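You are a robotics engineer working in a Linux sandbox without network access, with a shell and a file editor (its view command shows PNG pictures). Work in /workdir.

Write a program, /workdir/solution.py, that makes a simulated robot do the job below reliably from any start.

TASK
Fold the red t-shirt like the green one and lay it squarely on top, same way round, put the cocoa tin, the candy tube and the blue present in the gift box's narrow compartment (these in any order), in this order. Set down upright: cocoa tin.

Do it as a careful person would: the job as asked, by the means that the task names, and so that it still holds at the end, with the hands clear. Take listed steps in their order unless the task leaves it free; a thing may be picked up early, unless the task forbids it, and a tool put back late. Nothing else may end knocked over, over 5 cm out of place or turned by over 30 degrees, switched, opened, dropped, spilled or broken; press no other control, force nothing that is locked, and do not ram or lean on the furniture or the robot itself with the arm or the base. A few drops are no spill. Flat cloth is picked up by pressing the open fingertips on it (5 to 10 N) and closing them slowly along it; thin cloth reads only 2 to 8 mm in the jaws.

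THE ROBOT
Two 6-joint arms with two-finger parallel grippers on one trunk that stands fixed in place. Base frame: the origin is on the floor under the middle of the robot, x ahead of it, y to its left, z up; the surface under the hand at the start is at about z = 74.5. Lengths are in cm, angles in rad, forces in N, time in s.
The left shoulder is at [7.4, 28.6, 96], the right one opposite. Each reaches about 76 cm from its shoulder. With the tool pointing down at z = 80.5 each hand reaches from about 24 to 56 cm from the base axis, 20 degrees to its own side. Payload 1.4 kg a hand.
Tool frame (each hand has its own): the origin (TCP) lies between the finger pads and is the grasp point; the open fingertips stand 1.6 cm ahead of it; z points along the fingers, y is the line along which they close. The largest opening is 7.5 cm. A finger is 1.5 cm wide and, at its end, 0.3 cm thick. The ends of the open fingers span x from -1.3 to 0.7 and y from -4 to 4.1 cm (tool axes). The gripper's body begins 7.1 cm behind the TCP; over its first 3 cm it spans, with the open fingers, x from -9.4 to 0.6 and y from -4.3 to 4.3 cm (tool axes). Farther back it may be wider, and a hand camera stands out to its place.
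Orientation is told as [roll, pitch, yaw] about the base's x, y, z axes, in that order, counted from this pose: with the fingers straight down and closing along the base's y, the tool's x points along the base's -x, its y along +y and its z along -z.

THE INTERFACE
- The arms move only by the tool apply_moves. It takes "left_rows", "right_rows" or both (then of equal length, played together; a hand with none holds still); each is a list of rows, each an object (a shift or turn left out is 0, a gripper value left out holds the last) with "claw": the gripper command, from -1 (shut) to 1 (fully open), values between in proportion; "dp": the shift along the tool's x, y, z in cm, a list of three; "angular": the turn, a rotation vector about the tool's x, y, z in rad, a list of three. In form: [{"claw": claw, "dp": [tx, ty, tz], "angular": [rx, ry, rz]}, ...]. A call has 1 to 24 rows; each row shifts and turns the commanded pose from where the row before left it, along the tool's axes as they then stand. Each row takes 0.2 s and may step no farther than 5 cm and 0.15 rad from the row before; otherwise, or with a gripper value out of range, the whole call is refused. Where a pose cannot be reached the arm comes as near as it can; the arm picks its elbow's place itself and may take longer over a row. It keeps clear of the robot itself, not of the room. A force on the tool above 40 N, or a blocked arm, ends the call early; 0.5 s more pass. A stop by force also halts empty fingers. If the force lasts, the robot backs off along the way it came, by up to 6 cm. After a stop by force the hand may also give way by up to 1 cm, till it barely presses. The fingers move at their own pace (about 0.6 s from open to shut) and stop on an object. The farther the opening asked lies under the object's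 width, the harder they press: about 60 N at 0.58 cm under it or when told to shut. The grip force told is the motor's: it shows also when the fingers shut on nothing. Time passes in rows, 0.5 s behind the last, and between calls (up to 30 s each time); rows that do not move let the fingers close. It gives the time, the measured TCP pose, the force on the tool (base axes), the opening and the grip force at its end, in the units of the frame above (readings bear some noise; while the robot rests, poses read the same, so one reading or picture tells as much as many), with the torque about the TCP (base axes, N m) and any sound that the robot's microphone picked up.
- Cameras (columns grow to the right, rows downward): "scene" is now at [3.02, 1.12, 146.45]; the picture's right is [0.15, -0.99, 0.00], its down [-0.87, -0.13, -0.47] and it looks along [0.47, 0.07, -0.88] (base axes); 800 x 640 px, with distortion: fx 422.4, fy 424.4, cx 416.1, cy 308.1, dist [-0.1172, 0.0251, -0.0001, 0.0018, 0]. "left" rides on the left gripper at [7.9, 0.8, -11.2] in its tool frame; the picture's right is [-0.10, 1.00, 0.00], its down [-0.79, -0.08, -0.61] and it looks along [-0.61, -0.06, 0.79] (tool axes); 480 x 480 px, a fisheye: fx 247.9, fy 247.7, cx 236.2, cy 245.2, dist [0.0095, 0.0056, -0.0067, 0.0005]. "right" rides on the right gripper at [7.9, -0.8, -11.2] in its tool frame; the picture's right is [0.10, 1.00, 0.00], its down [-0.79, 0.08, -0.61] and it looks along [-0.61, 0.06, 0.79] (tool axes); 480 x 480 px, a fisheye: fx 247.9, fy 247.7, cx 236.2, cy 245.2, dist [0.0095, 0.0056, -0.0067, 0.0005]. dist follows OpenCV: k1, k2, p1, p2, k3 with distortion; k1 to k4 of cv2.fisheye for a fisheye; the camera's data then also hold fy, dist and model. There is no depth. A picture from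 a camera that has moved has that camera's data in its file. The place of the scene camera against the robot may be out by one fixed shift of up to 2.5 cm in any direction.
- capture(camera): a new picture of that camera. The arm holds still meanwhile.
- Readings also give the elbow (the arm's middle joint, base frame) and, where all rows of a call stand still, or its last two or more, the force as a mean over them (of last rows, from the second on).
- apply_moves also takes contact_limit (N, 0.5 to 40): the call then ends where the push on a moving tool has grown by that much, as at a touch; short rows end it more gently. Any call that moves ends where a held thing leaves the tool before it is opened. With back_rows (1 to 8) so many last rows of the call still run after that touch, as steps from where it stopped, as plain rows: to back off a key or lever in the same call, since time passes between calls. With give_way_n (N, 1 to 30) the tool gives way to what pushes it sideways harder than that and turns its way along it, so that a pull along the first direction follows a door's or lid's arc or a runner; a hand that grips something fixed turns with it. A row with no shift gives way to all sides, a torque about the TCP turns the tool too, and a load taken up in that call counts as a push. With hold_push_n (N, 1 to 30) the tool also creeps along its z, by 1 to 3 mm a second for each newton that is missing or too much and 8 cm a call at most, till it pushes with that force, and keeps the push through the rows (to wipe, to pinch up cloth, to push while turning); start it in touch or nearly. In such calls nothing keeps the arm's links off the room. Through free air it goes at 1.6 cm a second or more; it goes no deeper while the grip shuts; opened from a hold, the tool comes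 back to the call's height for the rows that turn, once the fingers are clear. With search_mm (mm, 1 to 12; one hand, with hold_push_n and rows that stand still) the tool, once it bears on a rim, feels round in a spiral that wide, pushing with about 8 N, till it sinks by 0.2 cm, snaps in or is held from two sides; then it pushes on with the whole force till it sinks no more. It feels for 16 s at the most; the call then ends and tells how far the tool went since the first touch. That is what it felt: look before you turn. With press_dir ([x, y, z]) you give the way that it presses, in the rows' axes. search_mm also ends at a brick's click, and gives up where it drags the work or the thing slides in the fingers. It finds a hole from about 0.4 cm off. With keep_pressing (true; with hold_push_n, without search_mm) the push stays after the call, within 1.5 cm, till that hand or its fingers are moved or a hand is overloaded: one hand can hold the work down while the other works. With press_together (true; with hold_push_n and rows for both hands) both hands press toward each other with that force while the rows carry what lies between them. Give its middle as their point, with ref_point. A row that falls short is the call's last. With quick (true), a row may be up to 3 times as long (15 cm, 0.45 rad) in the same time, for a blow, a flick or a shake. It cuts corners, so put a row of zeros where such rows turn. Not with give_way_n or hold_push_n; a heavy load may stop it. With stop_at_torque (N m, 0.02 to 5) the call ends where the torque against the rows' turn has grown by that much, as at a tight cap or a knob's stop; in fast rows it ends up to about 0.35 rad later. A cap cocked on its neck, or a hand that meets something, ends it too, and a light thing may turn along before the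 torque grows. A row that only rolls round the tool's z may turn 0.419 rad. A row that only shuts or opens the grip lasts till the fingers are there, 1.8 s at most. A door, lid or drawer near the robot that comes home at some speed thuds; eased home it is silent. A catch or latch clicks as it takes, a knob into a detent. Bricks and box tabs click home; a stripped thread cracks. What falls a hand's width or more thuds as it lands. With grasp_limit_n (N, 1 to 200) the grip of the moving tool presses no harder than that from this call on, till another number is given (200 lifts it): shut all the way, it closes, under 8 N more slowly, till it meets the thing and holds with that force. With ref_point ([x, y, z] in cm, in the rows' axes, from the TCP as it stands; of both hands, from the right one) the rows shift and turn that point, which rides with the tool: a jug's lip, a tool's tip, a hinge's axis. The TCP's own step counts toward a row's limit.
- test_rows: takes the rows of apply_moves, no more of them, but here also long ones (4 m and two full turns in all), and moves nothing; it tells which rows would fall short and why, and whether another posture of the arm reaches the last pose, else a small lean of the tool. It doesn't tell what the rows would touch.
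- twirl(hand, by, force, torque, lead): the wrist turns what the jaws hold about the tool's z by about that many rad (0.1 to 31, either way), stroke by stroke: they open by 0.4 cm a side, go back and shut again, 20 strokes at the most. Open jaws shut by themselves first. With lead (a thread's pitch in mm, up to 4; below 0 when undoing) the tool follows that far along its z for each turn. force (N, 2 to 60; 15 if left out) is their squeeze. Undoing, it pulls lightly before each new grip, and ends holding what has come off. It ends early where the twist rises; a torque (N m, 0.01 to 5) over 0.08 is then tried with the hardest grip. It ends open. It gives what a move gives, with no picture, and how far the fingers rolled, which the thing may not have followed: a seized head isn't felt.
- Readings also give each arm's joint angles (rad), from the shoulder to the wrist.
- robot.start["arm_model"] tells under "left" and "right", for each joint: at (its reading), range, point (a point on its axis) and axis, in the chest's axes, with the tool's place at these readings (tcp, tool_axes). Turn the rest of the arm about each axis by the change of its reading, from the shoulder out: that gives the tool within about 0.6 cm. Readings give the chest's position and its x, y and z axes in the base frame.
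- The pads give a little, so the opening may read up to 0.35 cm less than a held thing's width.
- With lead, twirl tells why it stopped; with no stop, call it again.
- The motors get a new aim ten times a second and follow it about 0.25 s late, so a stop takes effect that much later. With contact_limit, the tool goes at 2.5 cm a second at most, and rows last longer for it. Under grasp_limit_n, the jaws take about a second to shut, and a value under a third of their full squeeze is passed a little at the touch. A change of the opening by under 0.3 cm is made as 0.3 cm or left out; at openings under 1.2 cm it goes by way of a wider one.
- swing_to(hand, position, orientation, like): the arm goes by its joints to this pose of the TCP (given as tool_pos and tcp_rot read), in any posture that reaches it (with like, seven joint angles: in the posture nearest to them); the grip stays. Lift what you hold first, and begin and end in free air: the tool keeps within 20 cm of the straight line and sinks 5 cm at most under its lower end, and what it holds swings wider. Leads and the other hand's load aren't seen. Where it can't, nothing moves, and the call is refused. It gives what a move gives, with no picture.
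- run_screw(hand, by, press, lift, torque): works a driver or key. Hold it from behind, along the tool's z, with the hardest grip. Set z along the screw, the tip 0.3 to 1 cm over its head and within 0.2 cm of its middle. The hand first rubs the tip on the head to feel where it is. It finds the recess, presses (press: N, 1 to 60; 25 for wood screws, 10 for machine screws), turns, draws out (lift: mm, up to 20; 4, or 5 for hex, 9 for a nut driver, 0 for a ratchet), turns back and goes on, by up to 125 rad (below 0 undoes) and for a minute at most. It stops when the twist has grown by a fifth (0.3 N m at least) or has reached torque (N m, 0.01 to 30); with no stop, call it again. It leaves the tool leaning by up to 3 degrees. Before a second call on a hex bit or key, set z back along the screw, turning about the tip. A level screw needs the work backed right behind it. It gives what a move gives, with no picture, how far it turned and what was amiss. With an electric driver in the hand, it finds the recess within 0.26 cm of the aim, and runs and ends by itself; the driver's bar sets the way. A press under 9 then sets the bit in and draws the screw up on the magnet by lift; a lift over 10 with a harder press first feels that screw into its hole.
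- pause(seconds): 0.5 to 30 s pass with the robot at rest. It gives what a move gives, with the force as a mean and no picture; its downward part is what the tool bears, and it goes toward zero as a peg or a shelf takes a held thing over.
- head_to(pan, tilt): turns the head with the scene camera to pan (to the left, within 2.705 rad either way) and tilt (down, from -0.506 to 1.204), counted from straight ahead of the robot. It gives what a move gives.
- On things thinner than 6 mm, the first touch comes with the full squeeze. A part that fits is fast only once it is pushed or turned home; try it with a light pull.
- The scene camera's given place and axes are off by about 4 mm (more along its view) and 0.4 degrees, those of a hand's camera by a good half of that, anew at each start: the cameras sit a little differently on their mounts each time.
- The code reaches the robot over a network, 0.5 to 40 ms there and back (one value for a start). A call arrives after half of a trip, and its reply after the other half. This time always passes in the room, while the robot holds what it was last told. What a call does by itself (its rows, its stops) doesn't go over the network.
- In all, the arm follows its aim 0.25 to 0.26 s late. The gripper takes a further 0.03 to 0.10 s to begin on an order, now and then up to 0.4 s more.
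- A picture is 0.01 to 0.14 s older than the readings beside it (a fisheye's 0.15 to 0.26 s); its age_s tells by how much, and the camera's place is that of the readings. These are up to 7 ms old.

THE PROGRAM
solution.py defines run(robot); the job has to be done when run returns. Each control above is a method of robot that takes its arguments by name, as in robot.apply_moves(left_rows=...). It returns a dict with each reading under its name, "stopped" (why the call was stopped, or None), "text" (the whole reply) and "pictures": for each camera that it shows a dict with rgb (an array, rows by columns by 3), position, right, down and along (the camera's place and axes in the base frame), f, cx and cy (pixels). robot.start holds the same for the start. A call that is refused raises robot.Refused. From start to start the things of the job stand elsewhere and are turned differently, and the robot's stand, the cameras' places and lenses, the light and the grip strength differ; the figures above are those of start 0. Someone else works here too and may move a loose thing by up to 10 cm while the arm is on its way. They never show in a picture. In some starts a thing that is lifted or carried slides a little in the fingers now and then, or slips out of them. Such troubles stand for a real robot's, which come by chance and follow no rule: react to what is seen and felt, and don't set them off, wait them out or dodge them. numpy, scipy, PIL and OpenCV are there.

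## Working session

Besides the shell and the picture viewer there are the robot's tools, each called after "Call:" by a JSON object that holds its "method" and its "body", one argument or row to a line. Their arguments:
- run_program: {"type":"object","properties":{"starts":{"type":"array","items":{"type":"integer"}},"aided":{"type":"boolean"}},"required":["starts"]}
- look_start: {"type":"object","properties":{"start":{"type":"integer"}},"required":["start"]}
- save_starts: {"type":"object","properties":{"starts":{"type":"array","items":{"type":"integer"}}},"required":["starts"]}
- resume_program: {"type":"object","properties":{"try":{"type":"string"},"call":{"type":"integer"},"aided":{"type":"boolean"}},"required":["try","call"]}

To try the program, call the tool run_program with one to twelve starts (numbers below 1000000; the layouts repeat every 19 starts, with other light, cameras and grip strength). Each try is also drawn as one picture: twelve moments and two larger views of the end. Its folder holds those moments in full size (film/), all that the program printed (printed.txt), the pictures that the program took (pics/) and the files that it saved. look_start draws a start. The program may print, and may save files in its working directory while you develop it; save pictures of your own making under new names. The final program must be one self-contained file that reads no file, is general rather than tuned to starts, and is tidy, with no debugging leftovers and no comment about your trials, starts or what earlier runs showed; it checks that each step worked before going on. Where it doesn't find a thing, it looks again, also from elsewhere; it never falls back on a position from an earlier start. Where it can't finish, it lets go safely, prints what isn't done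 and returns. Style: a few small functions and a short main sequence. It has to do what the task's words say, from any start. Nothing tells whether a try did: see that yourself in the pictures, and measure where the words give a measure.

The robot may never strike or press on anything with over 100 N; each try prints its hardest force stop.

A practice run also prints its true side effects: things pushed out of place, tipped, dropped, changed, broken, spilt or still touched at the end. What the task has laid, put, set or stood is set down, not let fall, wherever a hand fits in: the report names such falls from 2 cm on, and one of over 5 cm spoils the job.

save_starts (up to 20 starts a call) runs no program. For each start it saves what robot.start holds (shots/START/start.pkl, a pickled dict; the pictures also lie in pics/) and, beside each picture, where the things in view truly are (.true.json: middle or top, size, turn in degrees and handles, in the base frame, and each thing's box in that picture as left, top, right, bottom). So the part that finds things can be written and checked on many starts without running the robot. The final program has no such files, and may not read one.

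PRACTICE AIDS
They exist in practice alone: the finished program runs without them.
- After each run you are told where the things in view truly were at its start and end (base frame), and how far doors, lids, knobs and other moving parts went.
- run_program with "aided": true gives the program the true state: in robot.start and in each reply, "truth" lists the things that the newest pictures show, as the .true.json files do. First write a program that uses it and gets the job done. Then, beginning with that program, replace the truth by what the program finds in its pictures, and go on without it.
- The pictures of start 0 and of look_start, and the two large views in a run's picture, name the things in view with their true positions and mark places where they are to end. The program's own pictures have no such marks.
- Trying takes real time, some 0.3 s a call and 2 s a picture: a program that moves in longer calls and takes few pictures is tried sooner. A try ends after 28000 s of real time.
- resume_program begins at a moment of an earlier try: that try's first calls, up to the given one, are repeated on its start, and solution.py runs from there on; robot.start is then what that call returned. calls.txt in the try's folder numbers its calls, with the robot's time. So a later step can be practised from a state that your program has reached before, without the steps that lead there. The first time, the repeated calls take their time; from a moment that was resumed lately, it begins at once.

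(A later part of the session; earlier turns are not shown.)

```bash
cd /workdir && sed -n 420,900p solution.py
```

```text
            rg, gb = rg + WOOD[0] - np.median(rg[table]), gb + WOOD[1] - np.median(gb[table])
        self.warmth = rg + gb
        self.red = (rg - gb > .28) & (rg > .75)
        self.green = (rg < .2) & (gb - rg > .5)
        self.wood = (self.warmth > 1.02) & (rg > .35) & (light > 50) & ~self.red
        self.pale = (self.warmth < 1.02) & (light > 75) & ~self.green
        self.bare = np.hypot(rg - .65, gb - .9) < .2
        self.gold = (gb > 1.22) & (rg > .45)
        self.brown = ((rg > np.clip(gb - .02, .76, .86)) & (gb > .68) | (rg > .6) & (rg > gb) & (light < 85)) & ~self.gold
        self.blue = (self.warmth < .8) & grown(opened((self.warmth < .4) & (rg < .17), 2), 5)
        self.white = (self.warmth < 1.25) & (light > 80) & ~self.green
        ridges = cv2.morphologyEx(g, cv2.MORPH_TOPHAT, disc(11))
        self.stripes = (rg - gb > .03) & (rg > .5) & ((gb < .75) & (light > 65) | grown((ridges > .3) & (self.warmth < 1.5), 7))
        self.lines = (ridges > .09) & (self.warmth < 1.15) & (light > 80) & ~grown(self.stripes | self.blue, 11)
        rows, cols = np.indices(r.shape)
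        self.free = np.pad(np.ones(np.subtract(r.shape, 6), bool), 3)
        self.free &= (np.hypot(cols - self.K[0, 2], rows - self.K[1, 2]) < 255) | (self.lens is cv2)

    def hide_hand(self, arm):
        """Leaves out the hand that carries this camera."""
        tips = self.pixels([arm.at + arm.axes @ [0, s * (arm.width / 2 + .8), .6] for s in (-1, 1)])
        rows, cols = np.indices(self.free.shape)
        below = rows - tips[:, 1].min() + 4
        flare = np.minimum(below, 110)
        self.free &= (below < 0) | (cols < tips[0, 0] - flare) | (cols > tips[1, 0] + flare)
        return self

    def rays(self, pixels):
        if not len(pixels):
            return np.zeros((0, 3))
        xy = self.lens.undistortPoints(np.array(pixels, float).reshape(-1, 1, 2), self.K, self.dist)[:, 0]
        return np.c_[xy, np.ones(len(xy))] @ self.axes.T

    def pixels(self, points):
        local = (np.reshape(points, (-1, 1, 3)) - self.eye) @ self.axes
        return self.lens.projectPoints(local, np.zeros(3), np.zeros(3), self.K, self.dist)[0][:, 0]

    def border(self, mask, beside=None):
        """The rays to the outer border of a mask; with 'beside', only where that colour adjoins."""
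        contours = cv2.findContours(mask.astype(np.uint8), cv2.RETR_EXTERNAL, cv2.CHAIN_APPROX_NONE)[0]
        px = np.vstack([np.zeros((0, 2), int)] + [c[:, 0] for c in contours if len(c) > 40])
        valid = self.free if beside is None else self.free & grown(opened(beside), 5)
        px = px[valid[px[:, 1], px[:, 0]]]
        inward = np.dstack(np.gradient(cv2.GaussianBlur(mask.astype(np.float32), (0, 0), 1.5))[::-1])[px[:, 1], px[:, 0]]
        return self.rays(px - .5 * inward / (np.linalg.norm(inward, axis=1, keepdims=True) + 1e-6))

    def rims(self):
        """The rays to thin, pale lines such as the tops of the box's walls."""
        return self.rays(np.argwhere(self.lines & self.free)[:, ::-1])

    def outline(self, mask, z, beside=None):
        return hit(self.eye, self.border(mask, beside), z)


def colour_cast(picture):
    """By how much the camera shows the wood off its colour. The wood is the warmest of the table's frequent colours."""
    view = View(picture)
    px = np.argwhere(view.free)[::7]
    x, y = hit(view.eye, view.rays(px[:, ::-1]), TABLE).T
    r, g, b = view.colour[tuple(px[(np.abs(x - 52) < 24) & (np.abs(y - 10) < 45)].T)].T
    counts = np.histogram2d(r - g - WOOD[0], g - b - WOOD[1], 41, [[-.41, .41]] * 2, weights=r > np.log(55))[0]
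    rg, gb = np.mgrid[-.4:.41:.02, -.4:.41:.02]
    best = np.argmax(cv2.GaussianBlur(counts * 1., (0, 0), 2) * np.exp(2 * (rg + gb) - 10 * (rg - gb) ** 2))
    return np.array([rg.flat[best], gb.flat[best]])


def place(points, polygon, guess=None, least=.6):
    """The frame in which the polygon fits these points best; it has to fit the least share of them."""
    if len(points) < 40:
        raise Trouble('a shirt is not to be seen')
    points = thinned(points)
    middle = polygon.mean(0)
    guesses = [guess] if guess else [Frame(points.mean(0) - Frame((0, 0), a)(*middle), a) for a in rad([-25, 0, 25])]

    def frame(x):
        return Frame(x[:2] - Frame((0, 0), x[2])(*middle), x[2])

    fits = [robust_fit(lambda x: outside(frame(x).local(points), polygon), [*g(*middle), g.yaw], [8, 8, .4]) for g in guesses]
    x, share = max(fits, key=lambda fit: fit[1])
    if share < least:
        raise Trouble('a shirt does not lie as it should')
    return frame(x)


class Eyes:
    """The cameras. Their colours and the scene camera's place are corrected by what the pictures show."""

    def __init__(self, rig):
        self.rig, self.shift, self.head = rig, np.zeros(3), None
        self.casts = {camera: colour_cast(picture) for camera, picture in rig.robot.start['pictures'].items()}

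    def view(self, camera):
        self.rig.read(self.rig.robot.pause(seconds=.5))
        picture = self.rig.robot.capture(camera=camera)['pictures'][camera]
        return View(picture, self.casts[camera], self.shift if camera == 'scene' else 0.)

    def scenes(self):
        """Views of the table with the arms out of the way, each with the head turned differently."""
        self.rig.park()
        for head in HEAD_POSES:
            if head != self.head:
                self.rig.robot.head_to(pan=head[0], tilt=head[1])
                self.head = head
            yield self.view('scene')

    def look(self, find):
        """What find(view) gives for the first view in which it has no trouble."""
        for view in self.scenes():
            try:
                return find(view)
            except Trouble as trouble:
                last = trouble
        raise last

    def level(self, view, outlines):
        """Corrects the scene camera's height so that outlines (rays, frame, polygon, z) have their true size."""
        def misses(x):
            return np.concatenate([
                outside(Frame(frame.o + x[3 * i + 1:3 * i + 3], frame.yaw + x[3 * i + 3]).local(
                    hit(view.eye + x[0] * UP, thinned(rays), z)), polygon)
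                for i, (rays, frame, polygon, z) in enumerate(outlines)])
        x, _ = robust_fit(misses, np.zeros(1 + 3 * len(outlines)), [3] + [5, 5, .2] * len(outlines), (.8, .3))
        self.shift[2] += x[0]
        view.eye[2] += x[0]

    def offset(self, arm, polygon, z, doubt=1.5):
        """How far the red outline lies from this polygon, seen from the hand and at its fingertips."""
        view = self.view(arm.side).hide_hand(arm)
        fix = fix_hand(arm, view, view.border(opened(view.red), view.wood), lambda points: outside(points, polygon), z, doubt)
        if not fix:
            raise Trouble('the red shirt is no longer where it was')
        return -fix[0][:2]

    def corner(self, arm, upper):
        """The u of the half-folded shirt's near end and the v of its right side there, seen from the hand."""
        view = self.view(arm.side)
        u, v = upper.local(view.outline(largest(view.red), TABLE + 1.5)).T
        near = np.sort(np.r_[u[np.abs(v) < 6], np.full(6, 99)])[5]
        side = np.sort(v[np.abs(u - near - 3) < 2])
        if abs(near - 21) > 6 or len(side) < 10:
            raise Trouble('the red shirt is no longer where it was')
        return near, side[2]

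    def error(self, arm, pile):
        """How far the hand is from where it reads, seen against the green shirt."""
        view = self.view(arm.side).hide_hand(arm)
        green = largest(view.green)
        rays = view.border(green, (view.pale | view.wood) & ~core(green))
        fix = fix_hand(arm, view, rays, lambda points: outside(pile.local(points), PILE), PILE_TOP - .3, 1.5)
        if not fix:
            raise Trouble('the green shirt is no longer where it was')
        return fix[0]

    def near_end(self, arm, error, box, pile):
        """The least u at which the red shirt touches the pile, seen from a hand with that error."""
        view = self.view(arm.side).hide_hand(arm)
        fix = fix_hand(arm, view, view.rims(), lambda points: off_rims(box.local(points + error[:2])), RIM, .7, .35)
        shift, turn = fix or (np.zeros(3), np.eye(3))
        eye = arm.at + xyz(error, 0) + shift + turn @ (view.eye - arm.at)
        u, v = pile.local(hit(eye, view.border(largest(view.red)) @ turn.T, PILE_TOP + 1)).T
        u = np.sort(u[(np.abs(u) < 16) & (np.abs(v) < 14)])
        if len(u) < 40:
            raise Trouble('the red shirt does not hang over the green one')
        return u[5]


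def fix_hand(arm, view, rays, distances, z, doubt, least=.5):
    """The shift and turn of the hand from its reading by which its rays meet the level z at distance zero."""
    points = hit(view.eye, rays, z)
    rays = thinned(rays[(np.linalg.norm(points - arm.at[:2], axis=1) < 22) & (np.abs(distances(points)) < 2 + 2 * doubt)], 200)
    if len(rays) < 30:
        return None
    weights = np.minimum(1, 2 * (rays[:, 2] / np.linalg.norm(rays, axis=1)) ** 2) ** .7

    def misses(x):
        turn = turned(x[3:])
        return weights * distances(hit(arm.at + x[:3] + turn @ (view.eye - arm.at), rays @ turn.T, z))

    x, share = robust_fit(misses, np.zeros(6), [doubt, doubt, .5, .06, .06, .04 * doubt])
    return (x[:3], turned(x[3:])) if share > least else None


def off_rims(points):
    """The signed distance of points in the box's frame from the nearest of its walls' tops."""
    u, v = points.T
    off = np.array([np.abs(u) - 17.6, u - 8.8, np.abs(v) - 12.2])
    return np.where((off[0] > 1) | (off[2] > 1), np.maximum(off[0], off[2]), off[np.abs(off).argmin(0), np.arange(len(u))])


def table_edge(view):
    """The y at which the table ends on the right, just before the wall."""
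    ys = np.arange(-60, -36, .25)
    px = view.pixels([(x, y, TABLE) for y in ys for x in range(40, 76, 2)]).astype(int)
    px = np.clip(px, 0, np.array(view.free.shape[::-1]) - 1)
    warmth = np.median(view.warmth[px[:, 1], px[:, 0]].reshape(len(ys), -1), 1)
    return ys[np.argmax(warmth > warmth.max() - .27)]


def find_box(view, guess):
    """The box's frame, by the tops of its walls."""
    points = hit(view.eye, view.rims(), RIM)
    points = thinned(points[outside(guess.local(points), BOX) < 11], 300)
    fits = [robust_fit(lambda x: off_rims(Frame(x[:2], x[2]).local(points)), [*guess(u, v), guess.yaw], [8, 8, .4], (1.5, .4))
            for u, v in ((0, 0), (6, 0), (-6, 0), (0, 6), (0, -6)) if len(points) > 50]
    x, share = max(fits, key=lambda fit: fit[1], default=(None, 0))
    if share < .35:
        raise Trouble('the box is not to be seen')
    return Frame(x[:2], x[2])


def find_pile(view):
    """The frames of the box and of the green shirt in it."""
    pile = place(view.outline(largest(view.green), PILE_EDGE), PILE)
    return find_box(view, pile.shifted(4.9 * pile.u)), pile


def survey(eyes, view):
    """Finds the scene camera's height and the wall. Gives the box."""
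    red, rim = view.border(largest(view.red), view.wood), view.border(opened(view.pale), view.wood)
    box = find_pile(view)[0]
    rim = rim[np.abs(outside(box.local(hit(view.eye, rim, RIM)), BOX)) < 1.2]
    eyes.level(view, [(red, place(hit(view.eye, red, CLOTH), SHIRT, least=.3), SHIRT, CLOTH), (rim, box, BOX, RIM)])
    eyes.rig.wall = table_edge(view) - 1
    return box


# ---------------------------------------------------------------- the shirt

SIDE_FOLD = 6.2
LAID = 3.9, 3, 90  # where over the pile the hands let go of that fold: v, height and slope
TWIST = rad(3.3)  # by so much the shirt ends to the right of the heading in which the hands lay it


def nip(rig, bites, inward, gap, z, lags):
    """Presses one finger on each bite {arm: xy} and one beside the cloth, draws that one in and lifts a little.

    The stroke is longer by the lags {arm: cm}. Gives how far friction held each hand back.
    """
    fitting = rig.orient({arm: (xyz(bite, z), arm.angles) for arm, bite in bites.items()}, TABLE + 1, (1.5, 1, 4))
    rig.travel({arm: (arm.p + xyz(bite - inward * gap / 2 - arm.at[:2], 0), fitting[arm][1]) for arm, bite in bites.items()},
               step=1.5, weights=(1.5, 1, 4), gap=gap)
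    above = {arm: xyz(bite - inward * gap / 2, z + 1.6 + arm.drop(gap)) for arm, bite in bites.items()}
    rig.shift({arm: above[arm] - arm.at for arm in bites})
    rig.settle(above)
    stroke = xyz(inward * (gap / 2 - .2), 0)
    free = {arm: (arm.p + stroke + 2 * UP, arm.angles) for arm in bites}
    touch = {arm: arm.p + (z - arm.at[2]) * UP for arm in bites}
    press = {arm: pushing(arm.side, touch[arm], arm.R, -7 * UP) for arm in bites}
    rig.travel({arm: (touch[arm] - .3 * UP, arm.angles) for arm in bites},
               {arm: (p, angles_of(R)) for arm, (p, R) in press.items()}, step=.7, floor=TABLE - 5, weights=(4, 4, 4))
    ends = rig.orient({arm: (arm.p + stroke + xyz(lags[arm] * inward, 0), arm.angles) for arm in bites}, TABLE - 5, (4, 4, 4))
    rig.move({arm: [(p, tool(angles), 0.)] for arm, (p, angles) in ends.items()}, rows=int(gap / .8))
    rig.jaws(bites, 0.)
    lags = {arm: np.clip(lags[arm] + (bite - arm.at[:2]) @ inward - .8, 0, 3) for arm, bite in bites.items()}
    rig.travel(free, step=1.5, floor=TABLE - 5, weights=(3, 3, 3))
    return lags


def pinch(rig, bites, inward, gap, z=CLOTH, thinnest=.1, deeper=.5):
    """Takes the cloth at the bites {arm: xy}. A hand that gets too little of it tries again, deeper by so much."""
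    lags = dict.fromkeys(bites, 0.)
    for misses in range(3):
        lags = nip(rig, {arm: bite + misses * deeper * inward for arm, bite in bites.items()}, inward, gap, z, lags)
        bites = {arm: bite for arm, bite in bites.items() if arm.width < thinnest}
        if not bites:
            return
    raise Trouble('the fingers missed the cloth')


def check_hold(*arms):
    if min(arm.width for arm in arms) < .06:
        raise Trouble('the cloth slipped out of the fingers')


def make_room(rig, eyes):
    """Slides the shirt away from the robot until the hands have room at its hem. Gives its frame and the box's."""
    L = rig.L
    for slides_left in (2, 1, 0):
        shirt, (box, _) = eyes.look(lambda view: (place(view.outline(largest(view.red), CLOTH, view.wood), SHIRT), find_pile(view)))
        short = 26 - shirt.world(SHIRT)[:, 0].min()
        if short < 2 or not slides_left:
            return shirt, box
        angles = [shirt.yaw, rad(20), 0]
        rig.travel({L: (shirt(33, 0, 88), angles)}, {L: (shirt(33, 0, TABLE + 3), angles)}, gap=5.)
        p, axes = pushing(L.side, L.p + (CLOTH - L.at[2]) * UP, L.R, -4 * UP)
        rig.travel({L: (p, angles_of(axes))}, {L: (p + xyz((short + 1) * shirt.u, 0), angles_of(axes))},
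                   step=.8, floor=TABLE - 5, weights=(4, 4, 4))
        rig.shift({L: xyz(L.at - L.p, 7)})


def half_fold(rig, eyes):
    """Lays the hem on the shoulders, drawing the shirt near on the way. Gives the frame of its upper half."""
    L, R = rig.arms
    shirt, box = make_room(rig, eyes)
    across = {L: 14.8, R: -14.8}

    def hands(frame, u, height, roll=0.):
        return {arm: (frame(u, v, TABLE + height), [frame.yaw + np.pi / 2, 0, rad(roll)]) for arm, v in across.items()}

    rig.travel({L: hands(shirt, 2, 14)[L], R: ((27, -12, 97), rad([40, 20, 0]))}, gap=3.2)
    rig.travel(hands(shirt, 1.5, 12), hands(shirt, .1, 4.5, -3), weights=(1, .5, 2))
    pinch(rig, {arm: shirt(1.7, v) + eyes.offset(arm, shirt.world(SHIRT), CLOTH, 2) for arm, v in across.items()}, shirt.u, 3.2)
    half = np.linalg.norm(L.at - R.at) / 2 + .3
    across.update({L: half, R: -half})
    near = max(29, shirt.world(SHIRT)[:, 0].min() - 1)
    clear = max(box(u, 12.5)[1] for u in (-12, 0)) + 28.5
    upper = Frame((near - 21.3, np.clip(shirt(28, 0)[1], clear, max(clear, 25))), 0.)
    rig.travel(hands(shirt, 2, 6), hands(upper, 17, 14), hands(upper, 15.8, 25), hands(upper, 22, 21), hands(upper, 32, 14), step=2.5)
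    check_hold(L, R)
    left, right = (upper(34, v) + eyes.offset(arm, upper.world(SHIRT), CLOTH, 3) for arm, v in across.items())
    yaw = heading(left - right) - np.pi / 2
    upper = Frame((left + right) / 2 - 34 * unit(yaw), yaw)
    wiped = rig.orient(hands(upper, 41, 1, 15), RIM + 1, (2, 1, 1))
    end = {arm: (upper(37.4, v, TABLE + 1.6), wiped[arm][1]) for arm, v in across.items()}
    rig.travel(hands(upper, 34.4, 12, 5), hands(upper, 36.7, 6.5, 10), end, step=1.5, floor=RIM, weights=(2, 1, 1))
    rig.settle({arm: p for arm, (p, _) in end.items()})
    check_hold(L, R)
    rig.jaws(across, 2.)
    rig.shift({arm: xyz(1.2 * upper.u, TABLE + .5 + arm.drop(2.) - arm.at[2]) for arm in across}, step=.8)
    rig.shift({arm: xyz(2.3 * upper.u, 0) for arm in across}, step=1.)
    return upper


def find_upper(view, guess, z):
    """The frame of the shirt's upper half, by the sleeves that lie flat, and the outline of all of it at the level z."""
    cloth = opened(view.red)
    points = view.outline(cloth, CLOTH, view.wood)
    upper = guess
    for reach, least in ((5, 0), (1.5, .7)):
        local = upper.local(points)
        upper = place(points[(np.abs(local[:, 1]) > 18.5) & (np.abs(outside(local, SHIRT)) < reach)], SHIRT, upper, least)
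    return upper, view.outline(largest(view.red), z)


def fold_line(upper, outline):
    """The v of the folded side as a function of u."""
    u, v = upper.local(outline).T
    side = (np.abs(v + 9) < 6) & (np.abs(u - 31.5) < 7.5)
    if side.sum() < 20:
        raise Trouble('the side of the shirt is not folded')
    return np.poly1d(np.polyfit(u[side], v[side], 1))


def fold_left(eyes, upper):
    """How much farther in the side fold has to come, as the scene camera shows it past the hand."""
    view = eyes.view('scene')
    try:
        seen = find_upper(view, upper, CLOTH)[0]
        return -fold_line(seen, view.outline(opened(view.red), TABLE + 1.5, view.wood))(31) - SIDE_FOLD
    except Trouble:
        return 2.


def side_fold(rig, eyes, upper):
    """Draws the shirt toward the box by its right cuff and folds that side in. Gives the upper half's new frame."""
    L = rig.L
    (upper, outline), (box, _) = eyes.look(lambda view: (find_upper(view, upper, CLOTH), find_pile(view)))
    cuff = Frame(upper(30.5, -23.85), upper.yaw - rad(30))

    def hand(u, v, height, yaw, roll):
        return {L: (upper(u, v, TABLE + height), [upper.yaw + rad(yaw), 0, rad(roll)])}

    rig.travel({L: (cuff(0, .3, 88), [cuff.yaw, 0, 0])}, {L: (cuff(0, .3, TABLE + 4.5), [cuff.yaw, 0, rad(3)])}, gap=3.2, weights=(1, .5, 2))
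    offset = eyes.offset(L, thinned(outline), CLOTH, 2)
    pinch(rig, {L: cuff(0, 1.9) + offset}, cuff.v, 3.2)
    room = outside(box.local([upper(u, -8) for u in (22, 44)]), BOX).min()
    drag = np.clip(min(room - 8.2, upper(24, -8)[1] - 8), 0, 13.5)
    upper = upper.shifted(offset)
    start = hand(32, -21.3, 6, -15, 10)
    upper = upper.shifted(-drag * upper.v)
    rig.travel(start, hand(32, -21.3, 6, -15, 10), step=1.5)
    rig.travel(hand(31, -16, 10.5, 0, 5), hand(31, -9, 12.5, 0, 0), hand(30.8, -.5, 9.5, 5, -5), hand(30.8, 5, 3.5, 10, -10), step=2)
    more = np.clip(2 * fold_left(eyes, upper.shifted(-offset)) + 1.4, 0, 10)
    end = hand(30.8, upper.local(L.at)[1] + more, 2.5, 15, -40)
    rig.travel(hand(30.8, 5 + more / 2, 4.5, 12, -25), end, step=1.5)
    rig.settle({L: end[L][0]})
    check_hold(L)
    rig.jaws([L], 2.5)
    rig.shift({L: xyz(upper.v * 3.5, -.3)})
    return upper.shifted(-offset)


class Fold:
    """The shirt's folded side: where along it each hand takes it, and the poses of the hands that hold it."""

    def __init__(self, rig, upper, outline, pile):
        u, v = upper.local(outline).T
        near = np.median(u[(u < u.min() + 2.5) & (np.abs(v) < 6)])
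        self.upper, self.outline, self.pile, self.line = upper, outline, pile, fold_line(upper, outline)
        self.along, self.middle = {rig.L: 37., rig.R: near + 2.1}, (near + 42.4) / 2
        self.lean = {rig.L: rad([-3, 0, -35]), rig.R: rad([10, 23, 5])}
        self.aim, self.errors, self.tilt = Frame(pile(.5, 0), pile.yaw + TWIST), dict.fromkeys(rig.arms, 0.), 0.

    def pose(self, arm, v, z, angles):
        """The hand by so much to the left of its place on the fold."""
        return self.upper(self.along[arm], self.line(self.along[arm]) + v, z), angles + [self.upper.yaw, 0, 0]

    def lifted(self, v, z):
        return {arm: self.pose(arm, v, z, angles) for arm, angles in self.lean.items()}

    def over(self, v, height, slope=0., skew=0.):
        """The hands over the pile, where the cloth runs up to them leaning left by the slope."""
        hands = {}
        for (arm, u), sign in zip(self.along.items(), (1, -1)):
            extra = -self.line(u) - SIDE_FOLD
            up, left = unit(rad(slope)) * [extra + sign * self.tilt, (extra + sign) / 2 + .15 * sign * self.tilt]
            p = self.aim(u - self.middle + .1 * sign, v + left + skew * sign - .4 * extra, PILE_TOP + height + up)
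            hands[arm] = p - self.errors[arm], self.lean[arm] + [self.aim.yaw, 0, -rad(slope) / 3 * (sign < 0)]
        return hands


def approach(rig, eyes, fold, arm, look, angles, v):
    """Takes the hand's error over the pile, then brings the hand over the folded side."""
    pile = fold.pile
    spot, look = (max(fold.along[arm] - fold.middle, 29 - pile.o[0], -6), 4), look + [pile.yaw, 0, 0]
    rig.travel({arm: (pile(*spot, 92), look)}, {arm: (pile(*spot, 85), look)}, gap=5.8)
    fold.errors[arm] = eyes.error(arm, pile)
    rig.travel({arm: fold.pose(arm, -3 * (arm is rig.R), 86, angles)}, {arm: fold.pose(arm, v, TABLE + 6, angles)}, weights=(1.2, .7, 4))


def take_fold(rig, eyes, fold):
    """Pinches the folded side at the shoulder with the left hand and at the near end with the right."""
    L, R = rig.arms
    upper = fold.upper
    approach(rig, eyes, fold, L, rad([-3, 0, -25]), rad([0, 0, 6]), .5)
    bite = fold.pose(L, 3.4, TABLE, np.zeros(3))[0][:2] + eyes.offset(L, thinned(fold.outline), TABLE + 1.5, 2)
    pinch(rig, {L: bite}, upper.v, 5.8, TABLE + .5, .37)
    rig.travel({L: (xyz(L.p[:2] - 1.5 * upper.v, TABLE + 2.5), rad([-3, 0, -52]) + [upper.yaw, 0, 0])})
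    tilt_at_pile = rig.orient(fold.over(*LAID), RIM)[R][1][1]
    approach(rig, eyes, fold, R, rad([10, 12, 0]), rad([10, max(22, np.degrees(tilt_at_pile) - 9), 5]), 2.)
    u, v = eyes.corner(R, upper)
    bite = upper(u + 2.3, fold.line(u) + min(.7 * (v - fold.line(u)), 4.2) + 3.3)
    sag = 3 * max(R.angles[1] - rad(25), 0)
    pinch(rig, {R: bite}, upper.v, 5.6, TABLE + .5 + sag, .35, -1.2)
    fold.lean[R][1] = R.angles[1]


def land_sleeve(rig, eyes, fold, box):
    """Lays the hanging sleeve on the pile from left to right. If it lands askew, lifts it and lays it anew."""
    over = fold.over
    rig.travel(fold.lifted(3, 90), fold.lifted(-3, 105), over(7, 31.5), step=2.5, weights=(1, 1, .5))
    for tries_left in (2, 1, 0):
        rig.read(rig.robot.pause(seconds=1))
        check_hold(*rig.arms)
        rig.travel(over(6, 29, 0, .6), over(-1.2, 22, 0, 1.1), over(-5.9, 17, 0, 1.1), step=1.5, floor=RIM, weights=(1, 1, .5))
        off = eyes.near_end(rig.R, fold.errors[rig.R], box, fold.aim) + 11.2
        if abs(off) < 1.3 - .2 * tries_left or not tries_left:
            return
        fold.tilt = np.clip(fold.tilt - .4 * off, -1.4, 1.8)
        rig.travel(over(-1.2, 22.5), over(6, 29), over(7, 31.5), step=2, floor=RIM, weights=(1, 1, .5))


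def lay(rig, eyes, upper):
    """Lays the shirt on the pile, its open side first and its front over that. Gives the pile for the right hand."""
    (upper, outline), (box, pile) = eyes.look(lambda view: (find_upper(view, upper, TABLE + 1.5), find_pile(view)))
    fold = Fold(rig, upper, outline, pile)
    take_fold(rig, eyes, fold)
    land_sleeve(rig, eyes, fold, box)
    over, end = fold.over, fold.over(*LAID)
    rig.travel(over(-5.8, 13.1, 10, 1.1), over(-4.6, 10.9, 20, .6), over(-1.3, 8, 45), over(1.9, 5.4, 70), end, step=1.5, floor=RIM)
    rig.settle({arm: p + xyz(pile.u * ((arm.at - p)[:2] @ pile.u), 0) for arm, (p, _) in end.items()})
    rig.read(rig.robot.pause(seconds=1))
    rig.shift({arm: (arm.at[2] + 1 - arm.p[2]) * UP for arm in rig.arms}, step=.6, gap=3.6)
    rig.shift({arm: xyz(2.8 * pile.v, .8) for arm in rig.arms})
    rig.shift({arm: xyz(1.5 * pile.v, 6) for arm in rig.arms})
    eyes.shift[:2] -= fold.errors[rig.R][:2]
    return pile.shifted(-fold.errors[rig.R][:2])


def pat(rig, pile):
    """Tips the left fold outward, then presses both side folds flat."""
    R = rig.R
    angles = [pile.yaw, rad(20), 0]
    rig.park(rig.L)
    presses = (6.5, -5.2), (0, -5.2), (-7, -5.4), (-7.5, 0), (-7.5, 3.3), (-3, 5.5), (-7.5, 5.6)
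    for u, start, v in [(u, .3, 5.6) for u in (-6.5, 0, 6.5)] + [(u, v, v) for u, v in presses]:
        rig.travel({R: (pile(u, start, PILE_TOP + 8), angles)}, gap=2.)
        p, axes = pushing(R.side, pile(u, v, PILE_TOP + 1), R.R, -5 * UP)
        rig.travel({R: (pile(u, start, PILE_TOP + 4), R.angles)}, {R: (pile(u, v, PILE_TOP + 3.2), R.angles)},
                   {R: (p, angles_of(axes))}, step=1., floor=TABLE - 5, weights=(4, 4, 4))
        rig.travel({R: (pile(u, v, PILE_TOP + 2), angles)}, {R: (pile(u, v, PILE_TOP + 8), angles)}, step=3, floor=TABLE - 5)
```

```bash
cd /workdir && sed -n 900,1312p solution.py
```

```text
        rig.travel({R: (pile(u, v, PILE_TOP + 2), angles)}, {R: (pile(u, v, PILE_TOP + 8), angles)}, step=3, floor=TABLE - 5)


def check_shirt(view, pile):
    """Tells how far (cm) the red shirt's edges lie from the green one's at the most."""
    u, v = pile.local(view.outline(largest(view.red), PILE_TOP + 1.5)).T
    if len(u) < 40:
        raise Trouble('the red shirt is not to be seen')
    edges = np.r_[np.percentile(u, [3, 97]), np.percentile(v, [3, 97])]
    return np.abs(edges - [-11.2, 10.4, -9.2, 9.4]).max()


# ---------------------------------------------------------------- the gifts

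COMPARTMENT, SLOTS = 13.25, (6.1, -.8, -7.6)
STACK_TOP = 81.
FINGER = np.array([[.7, .3, 0], [-1.3, .3, 0], [.6, .9, -3], [-4, .9, -3], [.6, 1.8, -7], [-8, 1.8, -7]])


class Gift:
    """A gift's size, its colours (body, top), whether it has to end upright, and how it was last seen."""

    def __init__(self, name, width, height, sides, colours, upright=False):
        self.name, self.width, self.height, self.colours, self.upright = name, width, height, colours, upright
        self.grip, self.opening = .77 * height, min(width + 2.6, 7.5)
        self.steady = .5 * np.arctan2(width, height)
        self.round = sides > 4
        self.radius = width / 2 / (1 if self.round else np.sqrt(.5))
        self.ring = self.radius * unit((np.arange(sides) + .5) * 2 * np.pi / sides).T
        self.middle, self.yaw, self.lying, self.dropped, self.failed = None, 0., False, False, []

    @property
    def axis(self):
        return xyz(unit(self.yaw), 0) if self.lying else UP

    def rings(self, middle, yaw, lying):
        """The rims of its foot, of its lid's lower edge and of its top."""
        points = [xyz(p, z) for z in (-self.height / 2, self.height / 2 - .9, self.height / 2) for p in self.ring]
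        return middle + Rotation.from_euler('yz', [lying * np.pi / 2, yaw]).apply(points)

    def block(self):
        """The gift as an obstacle: frame, half sizes, rounding and top."""
        if self.lying or not self.round:
            half = (self.height if self.lying else self.width) / 2, self.width / 2
            return Frame(self.middle, self.yaw), half, 0, self.middle[2] + self.width / 2
        return Frame(self.middle, 0), (0, 0), self.radius, self.middle[2] + self.height / 2


def make_gifts():
    return [Gift('cocoa tin', 4.6, 6., 16, ('brown', 'gold'), upright=True),
            Gift('candy tube', 3.6, 7.5, 16, ('stripes', 'white')),
            Gift('blue present', 4.2, 3.6, 4, ('blue', 'blue'))]


def votes_for(view, gift):
    """Where the picture speaks for (1) or against (-1) the gift's body and its top, and where to start looking."""
    cloth = grown(opened(view.red & ~view.brown & ~grown(view.white, 3), 9), 9)
    body, top = (getattr(view, colour) & view.free & ~cloth for colour in gift.colours)
    seeds = opened(body | top & view.gold, 2)
    size = 7 if view.lens is cv2 else 17
    body = closed(opened(body, 2), size)
    against = view.free & (view.bare | view.pale & ~top) & ~closed(seeds, 2 * size)
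    return [own * 1. - (against & ~own) for own in (body, top)], grown(seeds, size)


def likeness(view, votes, rings):
    """The votes within a gift's outline in the picture, the outline's area, and the contrast across it."""
    foot, neck, top = view.pixels(rings).reshape(3, -1, 2).astype(np.float32)
    outline = cv2.convexHull(np.vstack([foot, top]))[:, 0]
    (x0, y0), (x1, y1) = np.clip([outline.min(0), outline.max(0) + 2], 0, view.free.shape[::-1]).astype(int)
    if x1 <= x0 or y1 <= y0:
        return 0, 1, 0
    parts = [(1, np.vstack([foot, neck])), (2, np.vstack([neck, top]))]
    lid, axis = rings[-len(top):].mean(0), rings[-1] - rings[len(top) - 1]
    labels = np.zeros((y1 - y0, x1 - x0), np.uint8)
    for label, points in parts if (view.eye - lid) @ axis > 0 else parts[::-1]:
        cv2.fillConvexPoly(labels, cv2.convexHull((16 * (points - [x0, y0])).astype(np.int32)), label, shift=4)
    sides = np.roll(outline, -1, 0) - outline
    lengths = np.linalg.norm(sides, axis=1) + 1e-6
    points = outline[:, None] + sides[:, None] * np.linspace(.05, .95, 10)[:, None]
    across = (sides[:, ::-1] * [1.3, -1.3] / lengths[:, None])[:, None]
    inner, outer = (cv2.remap(view.colour, (points + s * across).astype(np.float32), None, cv2.INTER_LINEAR) for s in (-1, 1))
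    contrast = np.tanh(np.linalg.norm(inner - outer, axis=2) / .45).mean(1) @ lengths / lengths.sum()
    return sum(vote[y0:y1, x0:x1][labels == k + 1].sum() for k, vote in enumerate(votes)), cv2.contourArea(outline) + 1, contrast


def fit_outline(view, votes, rings_at, first, steps, doubts):
    """The values near the first for which rings_at(values) suit the picture best: score, share of votes, values."""
    x = first = np.array(first, float)
    area = likeness(view, votes, rings_at(x))[1]

    def score(x):
        votes_in, _, contrast = likeness(view, votes, rings_at(x))
        return votes_in / area + contrast * (scale < .4) - .02 * np.sum(((x - first) / doubts) ** 2)

    for scale in (1, .5, .3, .15, .07):
        best = score(x)
        for _ in range(6):
            before = best
            for step in scale * np.vstack([steps, np.negative(steps)]):
                if (value := score(x + step)) > best:
                    x, best = x + step, value
            if best == before:
                break
    votes_in, final, contrast = likeness(view, votes, rings_at(x))
    return best * area + (final - area) * contrast, votes_in / final, x


def find_gift(view, gift, wall):
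    """Looks for the gift in the picture and notes how it stands. Tells whether it is there."""
    votes, seeds = votes_for(view, gift)
    _, _, stats, centres = cv2.connectedComponentsWithStats(seeds.astype(np.uint8))
    fits = []
    for k in 1 + np.argsort(-stats[1:, 4])[:6]:
        spot = hit(view.eye, view.rays([centres[k]]), TABLE + 2.5)[0]
        area = (gift.width * view.K[0, 0] / np.linalg.norm(xyz(spot, TABLE + 2.5) - view.eye)) ** 2
        if not (15 < spot[0] < 77 and wall - 1 < spot[1] < 30 and .3 < stats[k, 4] / area < 7):
            continue
        poses = [(False, 0)] + [(True, yaw) for yaw in rad([0, 90, 180, 270])] if gift.round else [(False, 0), (False, .8)]
        for lying, yaw in poses:
            z = TABLE + (gift.width if lying else gift.height) / 2
            sight = xyz(spot, z) - view.eye
            steps = [[1, 0, 0, 0], [0, 1, 0, 0], [*1.5 * sight / np.linalg.norm(sight), 0], [0, 0, 0, .4]]
            score, share, x = fit_outline(view, votes, lambda x: gift.rings(x[:3], x[3], lying), [*spot, z, yaw],
                                          steps[:3 if gift.round and not lying else 4], [9, 9, .2, 9])
            rings = gift.rings(x[:3], x[3], lying)
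            own, wide = (likeness(view, [votes[0] > 0] * 2, x[:3] + scale * (rings - x[:3]))[0] for scale in (1.15, 2))
            fits.append((score / area - .1 * lying - 3 * (wide - own) / (own + 1), share, x[:3], x[3], lying))
    fits.sort(key=lambda fit: -fit[0])
    if not fits or fits[0][0] < 1.4 or fits[0][1] < .05:
        return False
    gift.middle, gift.yaw, gift.lying = fits[0][2:]
    return True


def refind_gift(view, gift):
    """Corrects the gift's place by a hand camera's picture. Tells whether it is still about there."""
    axes = Rotation.align_vectors([gift.middle - view.eye], [UP])[0].as_matrix()
    _, share, x = fit_outline(view, votes_for(view, gift)[0], lambda x: gift.rings(gift.middle + axes @ x[:3], gift.yaw + x[3], gift.lying),
                              np.zeros(4), np.diag([1, 1, .8, .2])[:3 if gift.round and not gift.lying else 4], [2, 2, .8, .3])
    if share < .3 or np.linalg.norm(x[:3]) > 3:
        return False
    gift.middle, gift.yaw = gift.middle + axes @ x[:3], gift.yaw + x[3]
    return True


def in_hand(view, arm, gift, held):
    """The rims, in the tool's axes, of a gift that has to end upright and may have slid between the pads."""
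    if not gift.upright:
        return held

    def slid(x):
        return (held - [0, 0, -1.2]) @ turned([0, x[2], 0]).T + [x[0], x[3], x[1] - 1.2]

    _, share, x = fit_outline(view, votes_for(view, gift)[0], lambda x: arm.at + slid(x) @ arm.axes.T, np.zeros(4),
                              np.vstack([np.diag([.8, .8, .15, .3]), [-.6, .8, 0, 0], [-.4, 0, .15, 0]]), [1.2, 1.2, .2, .25])
    return slid(x) if share > .3 else held


def box_blocks(box):
    """The box's walls and the shirts in it as obstacles."""
    walls = [(17.8, 0, .3, 12.5), (8.8, 0, .3, 12.5), (-17.8, 0, .3, 12.5), (0, 12.3, 18, .3), (0, -12.3, 18, .3)]
    return ([(Frame(box(u, v), box.yaw), half, 0, RIM) for u, v, *half in walls]
            + [(Frame(box(-4.9, 0), box.yaw), (11.5, 10), 0, STACK_TOP)])


def distance(points, radii, blocks):
    """The least distance of balls from the blocks."""
    return min((beyond(np.c_[beyond(np.abs(frame.local(points)) - half) - rounding, points[:, 2] - top]) - radii).min()
               for frame, half, rounding, top in blocks)


def clearance(rig, p, angles, gap, blocks):
    """How clear of everything (cm) the right hand is in this pose."""
    R = tool(angles)
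    fingers = np.vstack([FINGER + [0, gap / 2, 0], (FINGER + [0, gap / 2, 0]) * [1, -1, 1]])
    balls, room = shape('right', p, R)
    points = np.vstack([p + fingers @ R.T, balls[BODY]])
    clear = distance(points, np.r_[np.full(len(fingers), -.5), RADII[BODY]], blocks)
    platform = beyond(np.c_[points[:len(fingers), 0] - 17, points[:len(fingers), 2] - 87]).min()
    return min(clear, 2 * platform, 1 + 2 * max(room[0], 0), 2 - 2 * rig.lacks({rig.R: (p, R)}, TABLE - .5).max())


def grasp_point(gift, middle, angles, axis=UP):
    """Where the fingertips are when they hold the gift."""
    return middle + (gift.grip - gift.height / 2) * axis + tool(angles) @ [.5, 0, 1.1]


def leeway(rig, p, angles, gap, blocks):
    """The least clearance on the way to that pose along the fingers."""
    return min(clearance(rig, p - back * tool(angles)[:, 2], angles, gap, blocks) for back in (0, 4, 8))


def takes(rig, gift, blocks):
    """The ways to take the gift: merit, the hand's angles, and the hand's tilt once the gift is upright."""
    outward = heading(gift.middle[:2] - BASE['right'])
    period = np.pi if gift.lying else np.pi / 2
    yaws = rad(np.arange(-100, 101, 10)) if gift.round and not gift.lying else (gift.yaw - outward) % period - np.arange(-1, 3) * period
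    return [(leeway(rig, grasp_point(gift, gift.middle, angles, gift.axis), angles, gift.opening, blocks) - .3 * abs(yaw)
             - sum(np.linalg.norm(angles - tried) < .3 for tried in gift.failed),
             angles, tilt + gift.lying * np.pi / 2 * np.cos(angles[0] - gift.yaw))
            for yaw in yaws if abs(yaw) < 2 for tilt in rad(np.arange(-55 * gift.lying, 51, 5)) for angles in [np.array([outward + yaw, tilt, 0])]]


def puts(rig, gift, blocks, spot, yaws, tilts):
    """The ways to stand the gift on the spot: merit, the hand's angles, and the spot."""
    middle = spot + gift.height / 2 * UP
    return [(leeway(rig, grasp_point(gift, middle, angles), angles, gift.width + 1.6, blocks), angles, spot)
            for yaw in yaws for tilt in tilts for angles in [np.array([yaw, tilt, 0])]]


def pairing(gift, starts, ends):
    """The best take and put that leave the gift about upright: merit, angles, angles and spot."""
    return max(((min(a, b) + .1 * max(a, b) - .5 * abs(put[1]) - .7 * abs(put[1] - tilt) / gift.steady, take, put, spot)
                for a, take, tilt in starts for b, put, spot in ends if abs(put[1] - tilt) <= gift.steady),
               key=lambda plan: plan[0], default=(-99, None, None, None))


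def free_slot(gift, blocks, box):
    """The gift's spot in the compartment. The tall gifts fill it from the far side, so that none passes over another."""
    spots = [box(COMPARTMENT, v, BOX_FLOOR) for v in (SLOTS if gift.round else SLOTS[::-1])]
    return max(spots, key=lambda spot: min(distance(spot[None], gift.width / 2, blocks), 1))


def plan_gift(rig, gift, blocks, box):
    """The best move of the gift into its slot or else to a place from where it can be taken there."""
    starts = takes(rig, gift, blocks)
    ends = [(merit - abs(put[0] - box.yaw), put, spot) for merit, put, spot in
            puts(rig, gift, blocks, free_slot(gift, blocks, box), box.yaw + rad([-10, 0, 10, 20, 30]), rad(np.arange(0, 51, 5)))]
    plan = pairing(gift, starts, ends)
    best, put, _ = max(ends, key=lambda end: end[0])
    if plan[0] > min(best, 1.5) - 1.2:
        return plan
    tilt = max(starts, key=lambda start: start[0] - .5 * abs(start[2] - put[1]))[2]
    ends = []
    for spot in (np.array([x, y, TABLE]) for x in range(32, 57, 4) for y in np.arange(rig.wall + 6, 15, 3)):
        if distance(spot[None], gift.radius + 2.5, blocks) > 0 and abs(box.local(spot)[1]) > 12:
            yaws = heading(spot[:2] - BASE['right']) + rad([-30, 0, 30] if tilt >= 0 else [-90, -60, 60, 90])
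            again = max(puts(rig, gift, blocks, spot, yaws if tilt >= 0 else yaws[:1] + np.pi / 2, [put[1]]), key=lambda end: end[0])
            ends += [(min(merit, again[0]) - .01 * np.linalg.norm(spot - gift.middle), angles, spot) for merit, angles, _ in
                     puts(rig, gift, blocks, spot, [again[1][0]] if tilt >= 0 else yaws, [tilt])]
    detour = pairing(gift, starts, ends)
    return (detour[0] - 1,) + detour[1:] if detour[0] > plan[0] + .7 else plan


def carry_height(held, stops, blocks):
    """By how much the stops (point, angles) must rise for the hand and the points it holds to pass over everything."""
    poses = [(p + (q - p) * t, tool(a + (b - a) * t)) for (p, a), (q, b) in zip(stops, stops[1:]) for t in np.linspace(0, 1, 9)]
    points = np.vstack([np.vstack([p + held @ R.T, shape('right', p, R)[0]]) for p, R in poses])
    radii = np.tile(np.r_[np.zeros(len(held)), RADII], len(poses))
    sag = np.tile(np.r_[np.full(len(held), 2.5), np.full(len(RADII), 1.)], len(poses))
    return next((rise for rise in range(5, 14) if distance(points + (rise - sag)[:, None] * UP, radii, blocks) > 1.6), 14)


def take_gift(rig, eyes, gift, take):
    """Grips the gift where the hand's camera shows it. Gives its rims in the tool's axes."""
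    R = rig.R

    def before(back):
        return grasp_point(gift, gift.middle, take, gift.axis) - back * tool(take)[:, 2]

    high = max(before(8)[2], 90)
    rig.travel({R: (xyz(R.p, max(R.p[2], high)), R.angles)}, {R: (xyz(before(8), high), take)}, {R: (before(8), take)}, gap=gift.opening)
    for back in (4, 0):
        if not refind_gift(eyes.view(R.side), gift):
            raise Trouble(f'the {gift.name} is no longer where it was')
        if gift.lying or not gift.round:
            take[0] += (gift.yaw - take[0] + np.pi / 4) % (np.pi / 2) - np.pi / 4
        rig.steer(R, before(back), take)
    rig.jaws([R], 0., grasp_limit_n=20)
    if abs(R.width - gift.width) > .7:
        raise Trouble('missed the ' + gift.name)
    return (gift.rings(gift.middle, gift.yaw, gift.lying) - R.at) @ R.axes


def resting(gift, held, axes, spot):
    """Where the fingertips are when the gift that they hold in these axes rests on the spot."""
    rims = held @ axes.T
    return spot - xyz(rims[:2 * len(gift.ring)].mean(0), rims[:, 2].min())


def leaning(gift, held, axes, yaw):
    """By how much (rad) the top of the gift that is held in these axes leans toward the yaw."""
    return np.arcsin(np.clip((axes @ (held[-1] - held[len(gift.ring) - 1]))[:2] @ unit(yaw) / gift.height, -1, 1))


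def lower(rig, p, angles):
    """Lowers the hand until what it holds rests, as it should with the fingertips at p. Tells whether it got there."""
    R = rig.R
    rig.steer(R, p + 3.6 * UP, angles)
    rig.steer(R, p + 1.2 * UP, angles, 5)
    if R.at[2] < p[2] + 2.1:
        rig.shift({R: (p[2] - 1 - R.at[2]) * UP}, step=.6)
    return R.at[2] < p[2] + 1.7


def set_down(rig, eyes, gift, held, spot, angles, box):
    """Stands the gift on the spot, by what the hand's camera shows of it and of the box."""
    R = rig.R
    hover = R.p, R.angles
    for tries_left in (2, 1, 0):
        view = eyes.view(R.side)
        rims = in_hand(view, R, gift, held)
        fix = in_compartment(box, spot) and fix_hand(R, view, view.rims(), lambda points: off_rims(box.local(points)), RIM, 1.)
        shift, turn = fix or (np.zeros(3), np.eye(3))
        lean = leaning(gift, rims, turn @ tool(angles), angles[0])
        righted = angles + [0, np.clip(lean - np.clip(lean, -.5 * gift.steady, .5 * gift.steady), -.3, .15), 0]
        if lower(rig, resting(gift, rims, turn @ tool(righted), spot) - shift, righted):
            if gift.upright:
                lean = leaning(gift, in_hand(eyes.view(R.side), R, gift, rims), turn @ R.axes, angles[0])
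            if not gift.upright or abs(lean) < 1.25 * gift.steady or not tries_left:
                return
        rig.travel({R: (xyz(R.p, hover[0][2]), R.angles)}, {R: hover}, step=2)
    raise Trouble(f'the {gift.name} does not go down')


def move_gift(rig, eyes, gift, plan, blocks, box):
    """Carries the gift to the plan's spot, or back to where it was if it cannot be set down there."""
    R = rig.R
    _, take, put, spot = plan
    held = take_gift(rig, eyes, gift, take)
    stops = [(R.at, angles_of(R.axes)), (resting(gift, held, tool(put), spot), put)]
    if in_compartment(box, spot):
        beside = xyz(box.v * (np.clip(box.local(R.p)[1], -16, 16) - box.local(spot)[1]), 0)
        stops.insert(1, (stops[1][0] + beside, (take + 2 * put) / 3))
    rise = carry_height(held, stops, blocks)
    way = [{R: (p + rise * UP, angles)} for p, angles in stops]
    try:
        rig.travel(*way, step=2.2, weights=(1, 3, 3))
        set_down(rig, eyes, gift, held, spot, put, box)
        gift.dropped = False
    except Trouble as trouble:
        if R.width < gift.width - 1 or 'left the tool' in str(trouble):
            gift.dropped = True
        else:
            rig.travel({R: (xyz(R.p, way[-1][R][0][2]), R.angles)}, *way[-2::-1], step=2.2)
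            lower(rig, *stops[0])
        raise
    finally:
        rig.move({R: [(None, None, gift.width + 1.8)]}, rows=3)
        rig.shift({R: -5 * R.R[:, 2] + 2 * UP}, step=2)
    gift.middle = spot + gift.height / 2 * UP


def in_compartment(box, point):
    return np.all(np.abs(box.local(point) - [COMPARTMENT, 0]) < [4.2, 12])


def find_gifts(rig, eyes, gifts):
    """The gifts that are to be seen; the right hand's camera helps to look for those that the head's misses."""
    def views():
        yield from eyes.scenes()
        for x, y in (34, -30), (44, -32), (46, -14):
            rig.travel({rig.R: ((x, y, 98), [0, 0, 0])})
            yield eyes.view('right').hide_hand(rig.R)

    seen = []
    for view in views():
        seen += [gift for gift in gifts if gift not in seen and find_gift(view, gift, rig.wall)]
        if len(seen) == len(gifts):
            break
    return seen


def pack_all(rig, eyes, box):
    """Moves gifts until a look shows them all set down in the compartment. Gives the names of those that are not."""
    gifts = make_gifts()
    rig.spare[0] = .12
    for moves_left in range(12, -1, -1):
        seen = find_gifts(rig, eyes, gifts)
        loose = [gift for gift in seen if not in_compartment(box, gift.middle) or gift.dropped or gift.upright and gift.lying]
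        blocks = {gift: box_blocks(box) + [other.block() for other in seen if other is not gift] for gift in loose}
        plans = {gift: plan_gift(rig, gift, blocks[gift], box) for gift in loose}
        gift = max(loose, key=lambda gift: plans[gift][0], default=None)
        if not gift or plans[gift][0] < -3.5 or not moves_left:
            return [gift.name for gift in gifts if gift in loose or gift not in seen]
        try:
            move_gift(rig, eyes, gift, plans[gift], blocks[gift], box)
        except Trouble:
            gift.failed.append(plans[gift][1])
            rig.jaws([rig.R], gift.opening)


# ---------------------------------------------------------------- the job

def retried(step, rig, eyes, *facts):
    """Runs a step of the folding; after trouble it lets go and begins that step anew, with a fresh look."""
    for _ in range(2):
        try:
            return step(rig, eyes, *facts)
        except Trouble:
            rig.let_go()
    return step(rig, eyes, *facts)


def run(robot):
    rig = Rig(robot)
    eyes = Eyes(rig)
    undone = ['the red t-shirt', 'the gifts']
    try:
        eyes.look(lambda view: survey(eyes, view))
        upper = retried(half_fold, rig, eyes)
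        upper = retried(side_fold, rig, eyes, upper)
        pile = retried(lay, rig, eyes, upper)
        pat(rig, pile)
        off, box = eyes.look(lambda view: (check_shirt(view, pile), find_box(view, pile.shifted(4.9 * pile.u))))
        undone = [f'the red t-shirt (an edge is {off:.1f} cm off)'] * int(off > 2.5) + ['the gifts']
        undone[-1:] = pack_all(rig, eyes, box)
    except (Trouble, robot.Refused) as trouble:
        print('Stopped:', trouble)
        with suppress(Trouble):
            rig.let_go()
    print('Not done: ' + ', '.join(undone) if undone else 'Done.')
```

```bash
cd /workdir && cat ext.py && python ext.py -v 055 && ls runs | tail -14 && for d in $(ls -d runs/055_* | sort -t t -k3 -n); do echo $d $(cat $d/printed.txt); done
```

```text
# ext.py RUN... : extents of the red packet in the true green frame, from the last scene picture (camera calibrated on the box)
import sys,re,pickle,json,glob,os
from tl import *
say=lambda *a:None
exec(open('p0_head.py').read()); exec(open('p2_see.py').read())
verbose='-v' in sys.argv
for r in [a for a in sys.argv[1:] if a!='-v']:
  rows=[]
  for d in sorted(glob.glob(f'runs/{r}_*'),key=lambda d:int(d.split('start')[1])):
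    n=int(d.split('start')[1]); fs=sorted(glob.glob(d+'/pics/*scene.png'))
    T={t['name']:t for t in json.load(open(f'shots/{n%19}/pics/000_scene.true.json'))['things']}
    G,B=(Frame(T[k]['centre'],rad(T[k]['yaw']+90)) for k in ('folded green t-shirt','flat gift box'))
    cast=colour_cast(load(fs[0]))
    v=View(load(fs[:2][-1]),cast); rays=v.rims()
    rays=thinned(rays[np.abs(off_rims(B.local(hit(v.eye,rays,RIM))))<2.5],400)
    cal=robust_fit(lambda x:off_rims(B.local(hit(v.eye+x,rays,RIM))),[0,0,-1],[2,2,2])[0]
    v=View(load(fs[-1]),cast,cal)
    rays=v.rims(); rays=thinned(rays[np.abs(off_rims(B.local(hit(v.eye,rays,RIM))))<2.5],400)
    v.eye[:2]+=robust_fit(lambda x:off_rims(B.local(hit(v.eye+[*x,0],rays,RIM))),[0,0],[1,1])[0]
    p=G.local(v.outline(largest(opened(v.red&~v.brown|v.red,3)),78.3)); p=p[(p[:,0]<13.2)&(np.abs(p[:,1])<13.5)]
    u,w=p.T
    side=lambda s:np.polyfit(u[(s*w>min(6,(s*w).max()-2))&(np.abs(u+1)<7)],w[(s*w>min(6,(s*w).max()-2))&(np.abs(u+1)<7)],1)
    l,rr=side(1),side(-1)
    c,sz,a=cv2.minAreaRect(p.astype(np.float32)); a=(a+45)%90-45
    row=[u.min(),u.max(),w.min(),w.max(),np.ptp(u),np.ptp(w),rr[1],l[1],np.degrees(rr[0]),np.degrees(l[0]),a,min(sz),cv2.contourArea(cv2.convexHull(p.astype(np.float32)))/np.prod(sz)*10]
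    rows.append(row)
    if verbose: print('%4d'%n,' '.join('%5.1f'%x for x in row))
  print(r,'  umin  umax  vmin  vmax   len   wid  Rmid  Lmid  Rang  Lang  rect rectw fill')
  for f in (np.mean,np.std): print('    ',' '.join('%5.1f'%x for x in f(rows,0)))
 112 -10.4  13.1 -11.3   7.4  23.5  18.7 -10.3   6.9   9.8   2.0   5.4  18.1   8.9
 113 -10.9  12.3 -10.2   8.7  23.2  18.9  -9.5   8.0   5.9   2.9   3.9  18.2   9.4
 114 -11.7  10.5  -9.1  10.0  22.2  19.1  -8.5   9.2  -5.4  -5.7  -5.1  17.9   9.5
 115 -11.1  11.5  -9.6   7.7  22.6  17.3  -9.2   7.4  -3.2   1.2  -2.0  17.1   9.1
 116 -11.2  10.9  -9.1  10.2  22.1  19.4  -8.7   9.6   3.6   2.9   3.4  18.6   9.4
 117 -11.0  11.2  -8.3   9.1  22.1  17.4  -8.2   8.6  -1.8  -3.0  -2.4  17.1   9.5
 118 -12.5  11.9  -5.1  11.6  24.3  16.7  -4.5  11.1   4.6   7.3   6.4  16.0   8.9
 119 -11.0  10.3 -10.2   8.4  21.3  18.5  -9.8   7.5   2.9   6.4   4.5  17.7   9.3
 120 -11.0  11.3  -9.8   9.2  22.3  19.0  -9.6   8.6   1.0  -5.4  -1.3  19.0   9.2
 121 -11.5  11.5  -9.3   9.2  23.0  18.5  -9.1   8.7  -0.5  -5.0  -1.8  18.4   9.0
 122 -11.1  11.7  -9.5   9.6  22.8  19.1  -9.3   9.3   0.5  -2.2  -1.7  19.1   9.3
 123 -11.1  11.8 -10.0   7.5  22.8  17.5  -9.9   7.1   0.2   5.1   1.6  17.4   9.1
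055   umin  umax  vmin  vmax   len   wid  Rmid  Lmid  Rang  Lang  rect rectw fill
     -11.2  11.5  -9.3   9.0  22.7  18.3  -8.9   8.5   1.5   0.5   0.9  17.9   9.2
       0.5   0.7   1.4   1.2   0.7   0.8   1.5   1.1   4.0   4.4   3.6   0.8   0.2
054_start90
054_start92
055_start112
055_start113
055_start114
055_start115
055_start116
055_start117
055_start118
055_start119
055_start120
055_start121
055_start122
055_start123
runs/055_start112 Done.
runs/055_start113 Done.
runs/055_start114 Done.
runs/055_start115 Done.
runs/055_start116 Done.
runs/055_start117 Done.
runs/055_start118 Not done: the red t-shirt (an edge is 4.5 cm off)
runs/055_start119 Done.
runs/055_start120 Done.
runs/055_start121 Done.
runs/055_start122 Done.
runs/055_start123 Done.
```

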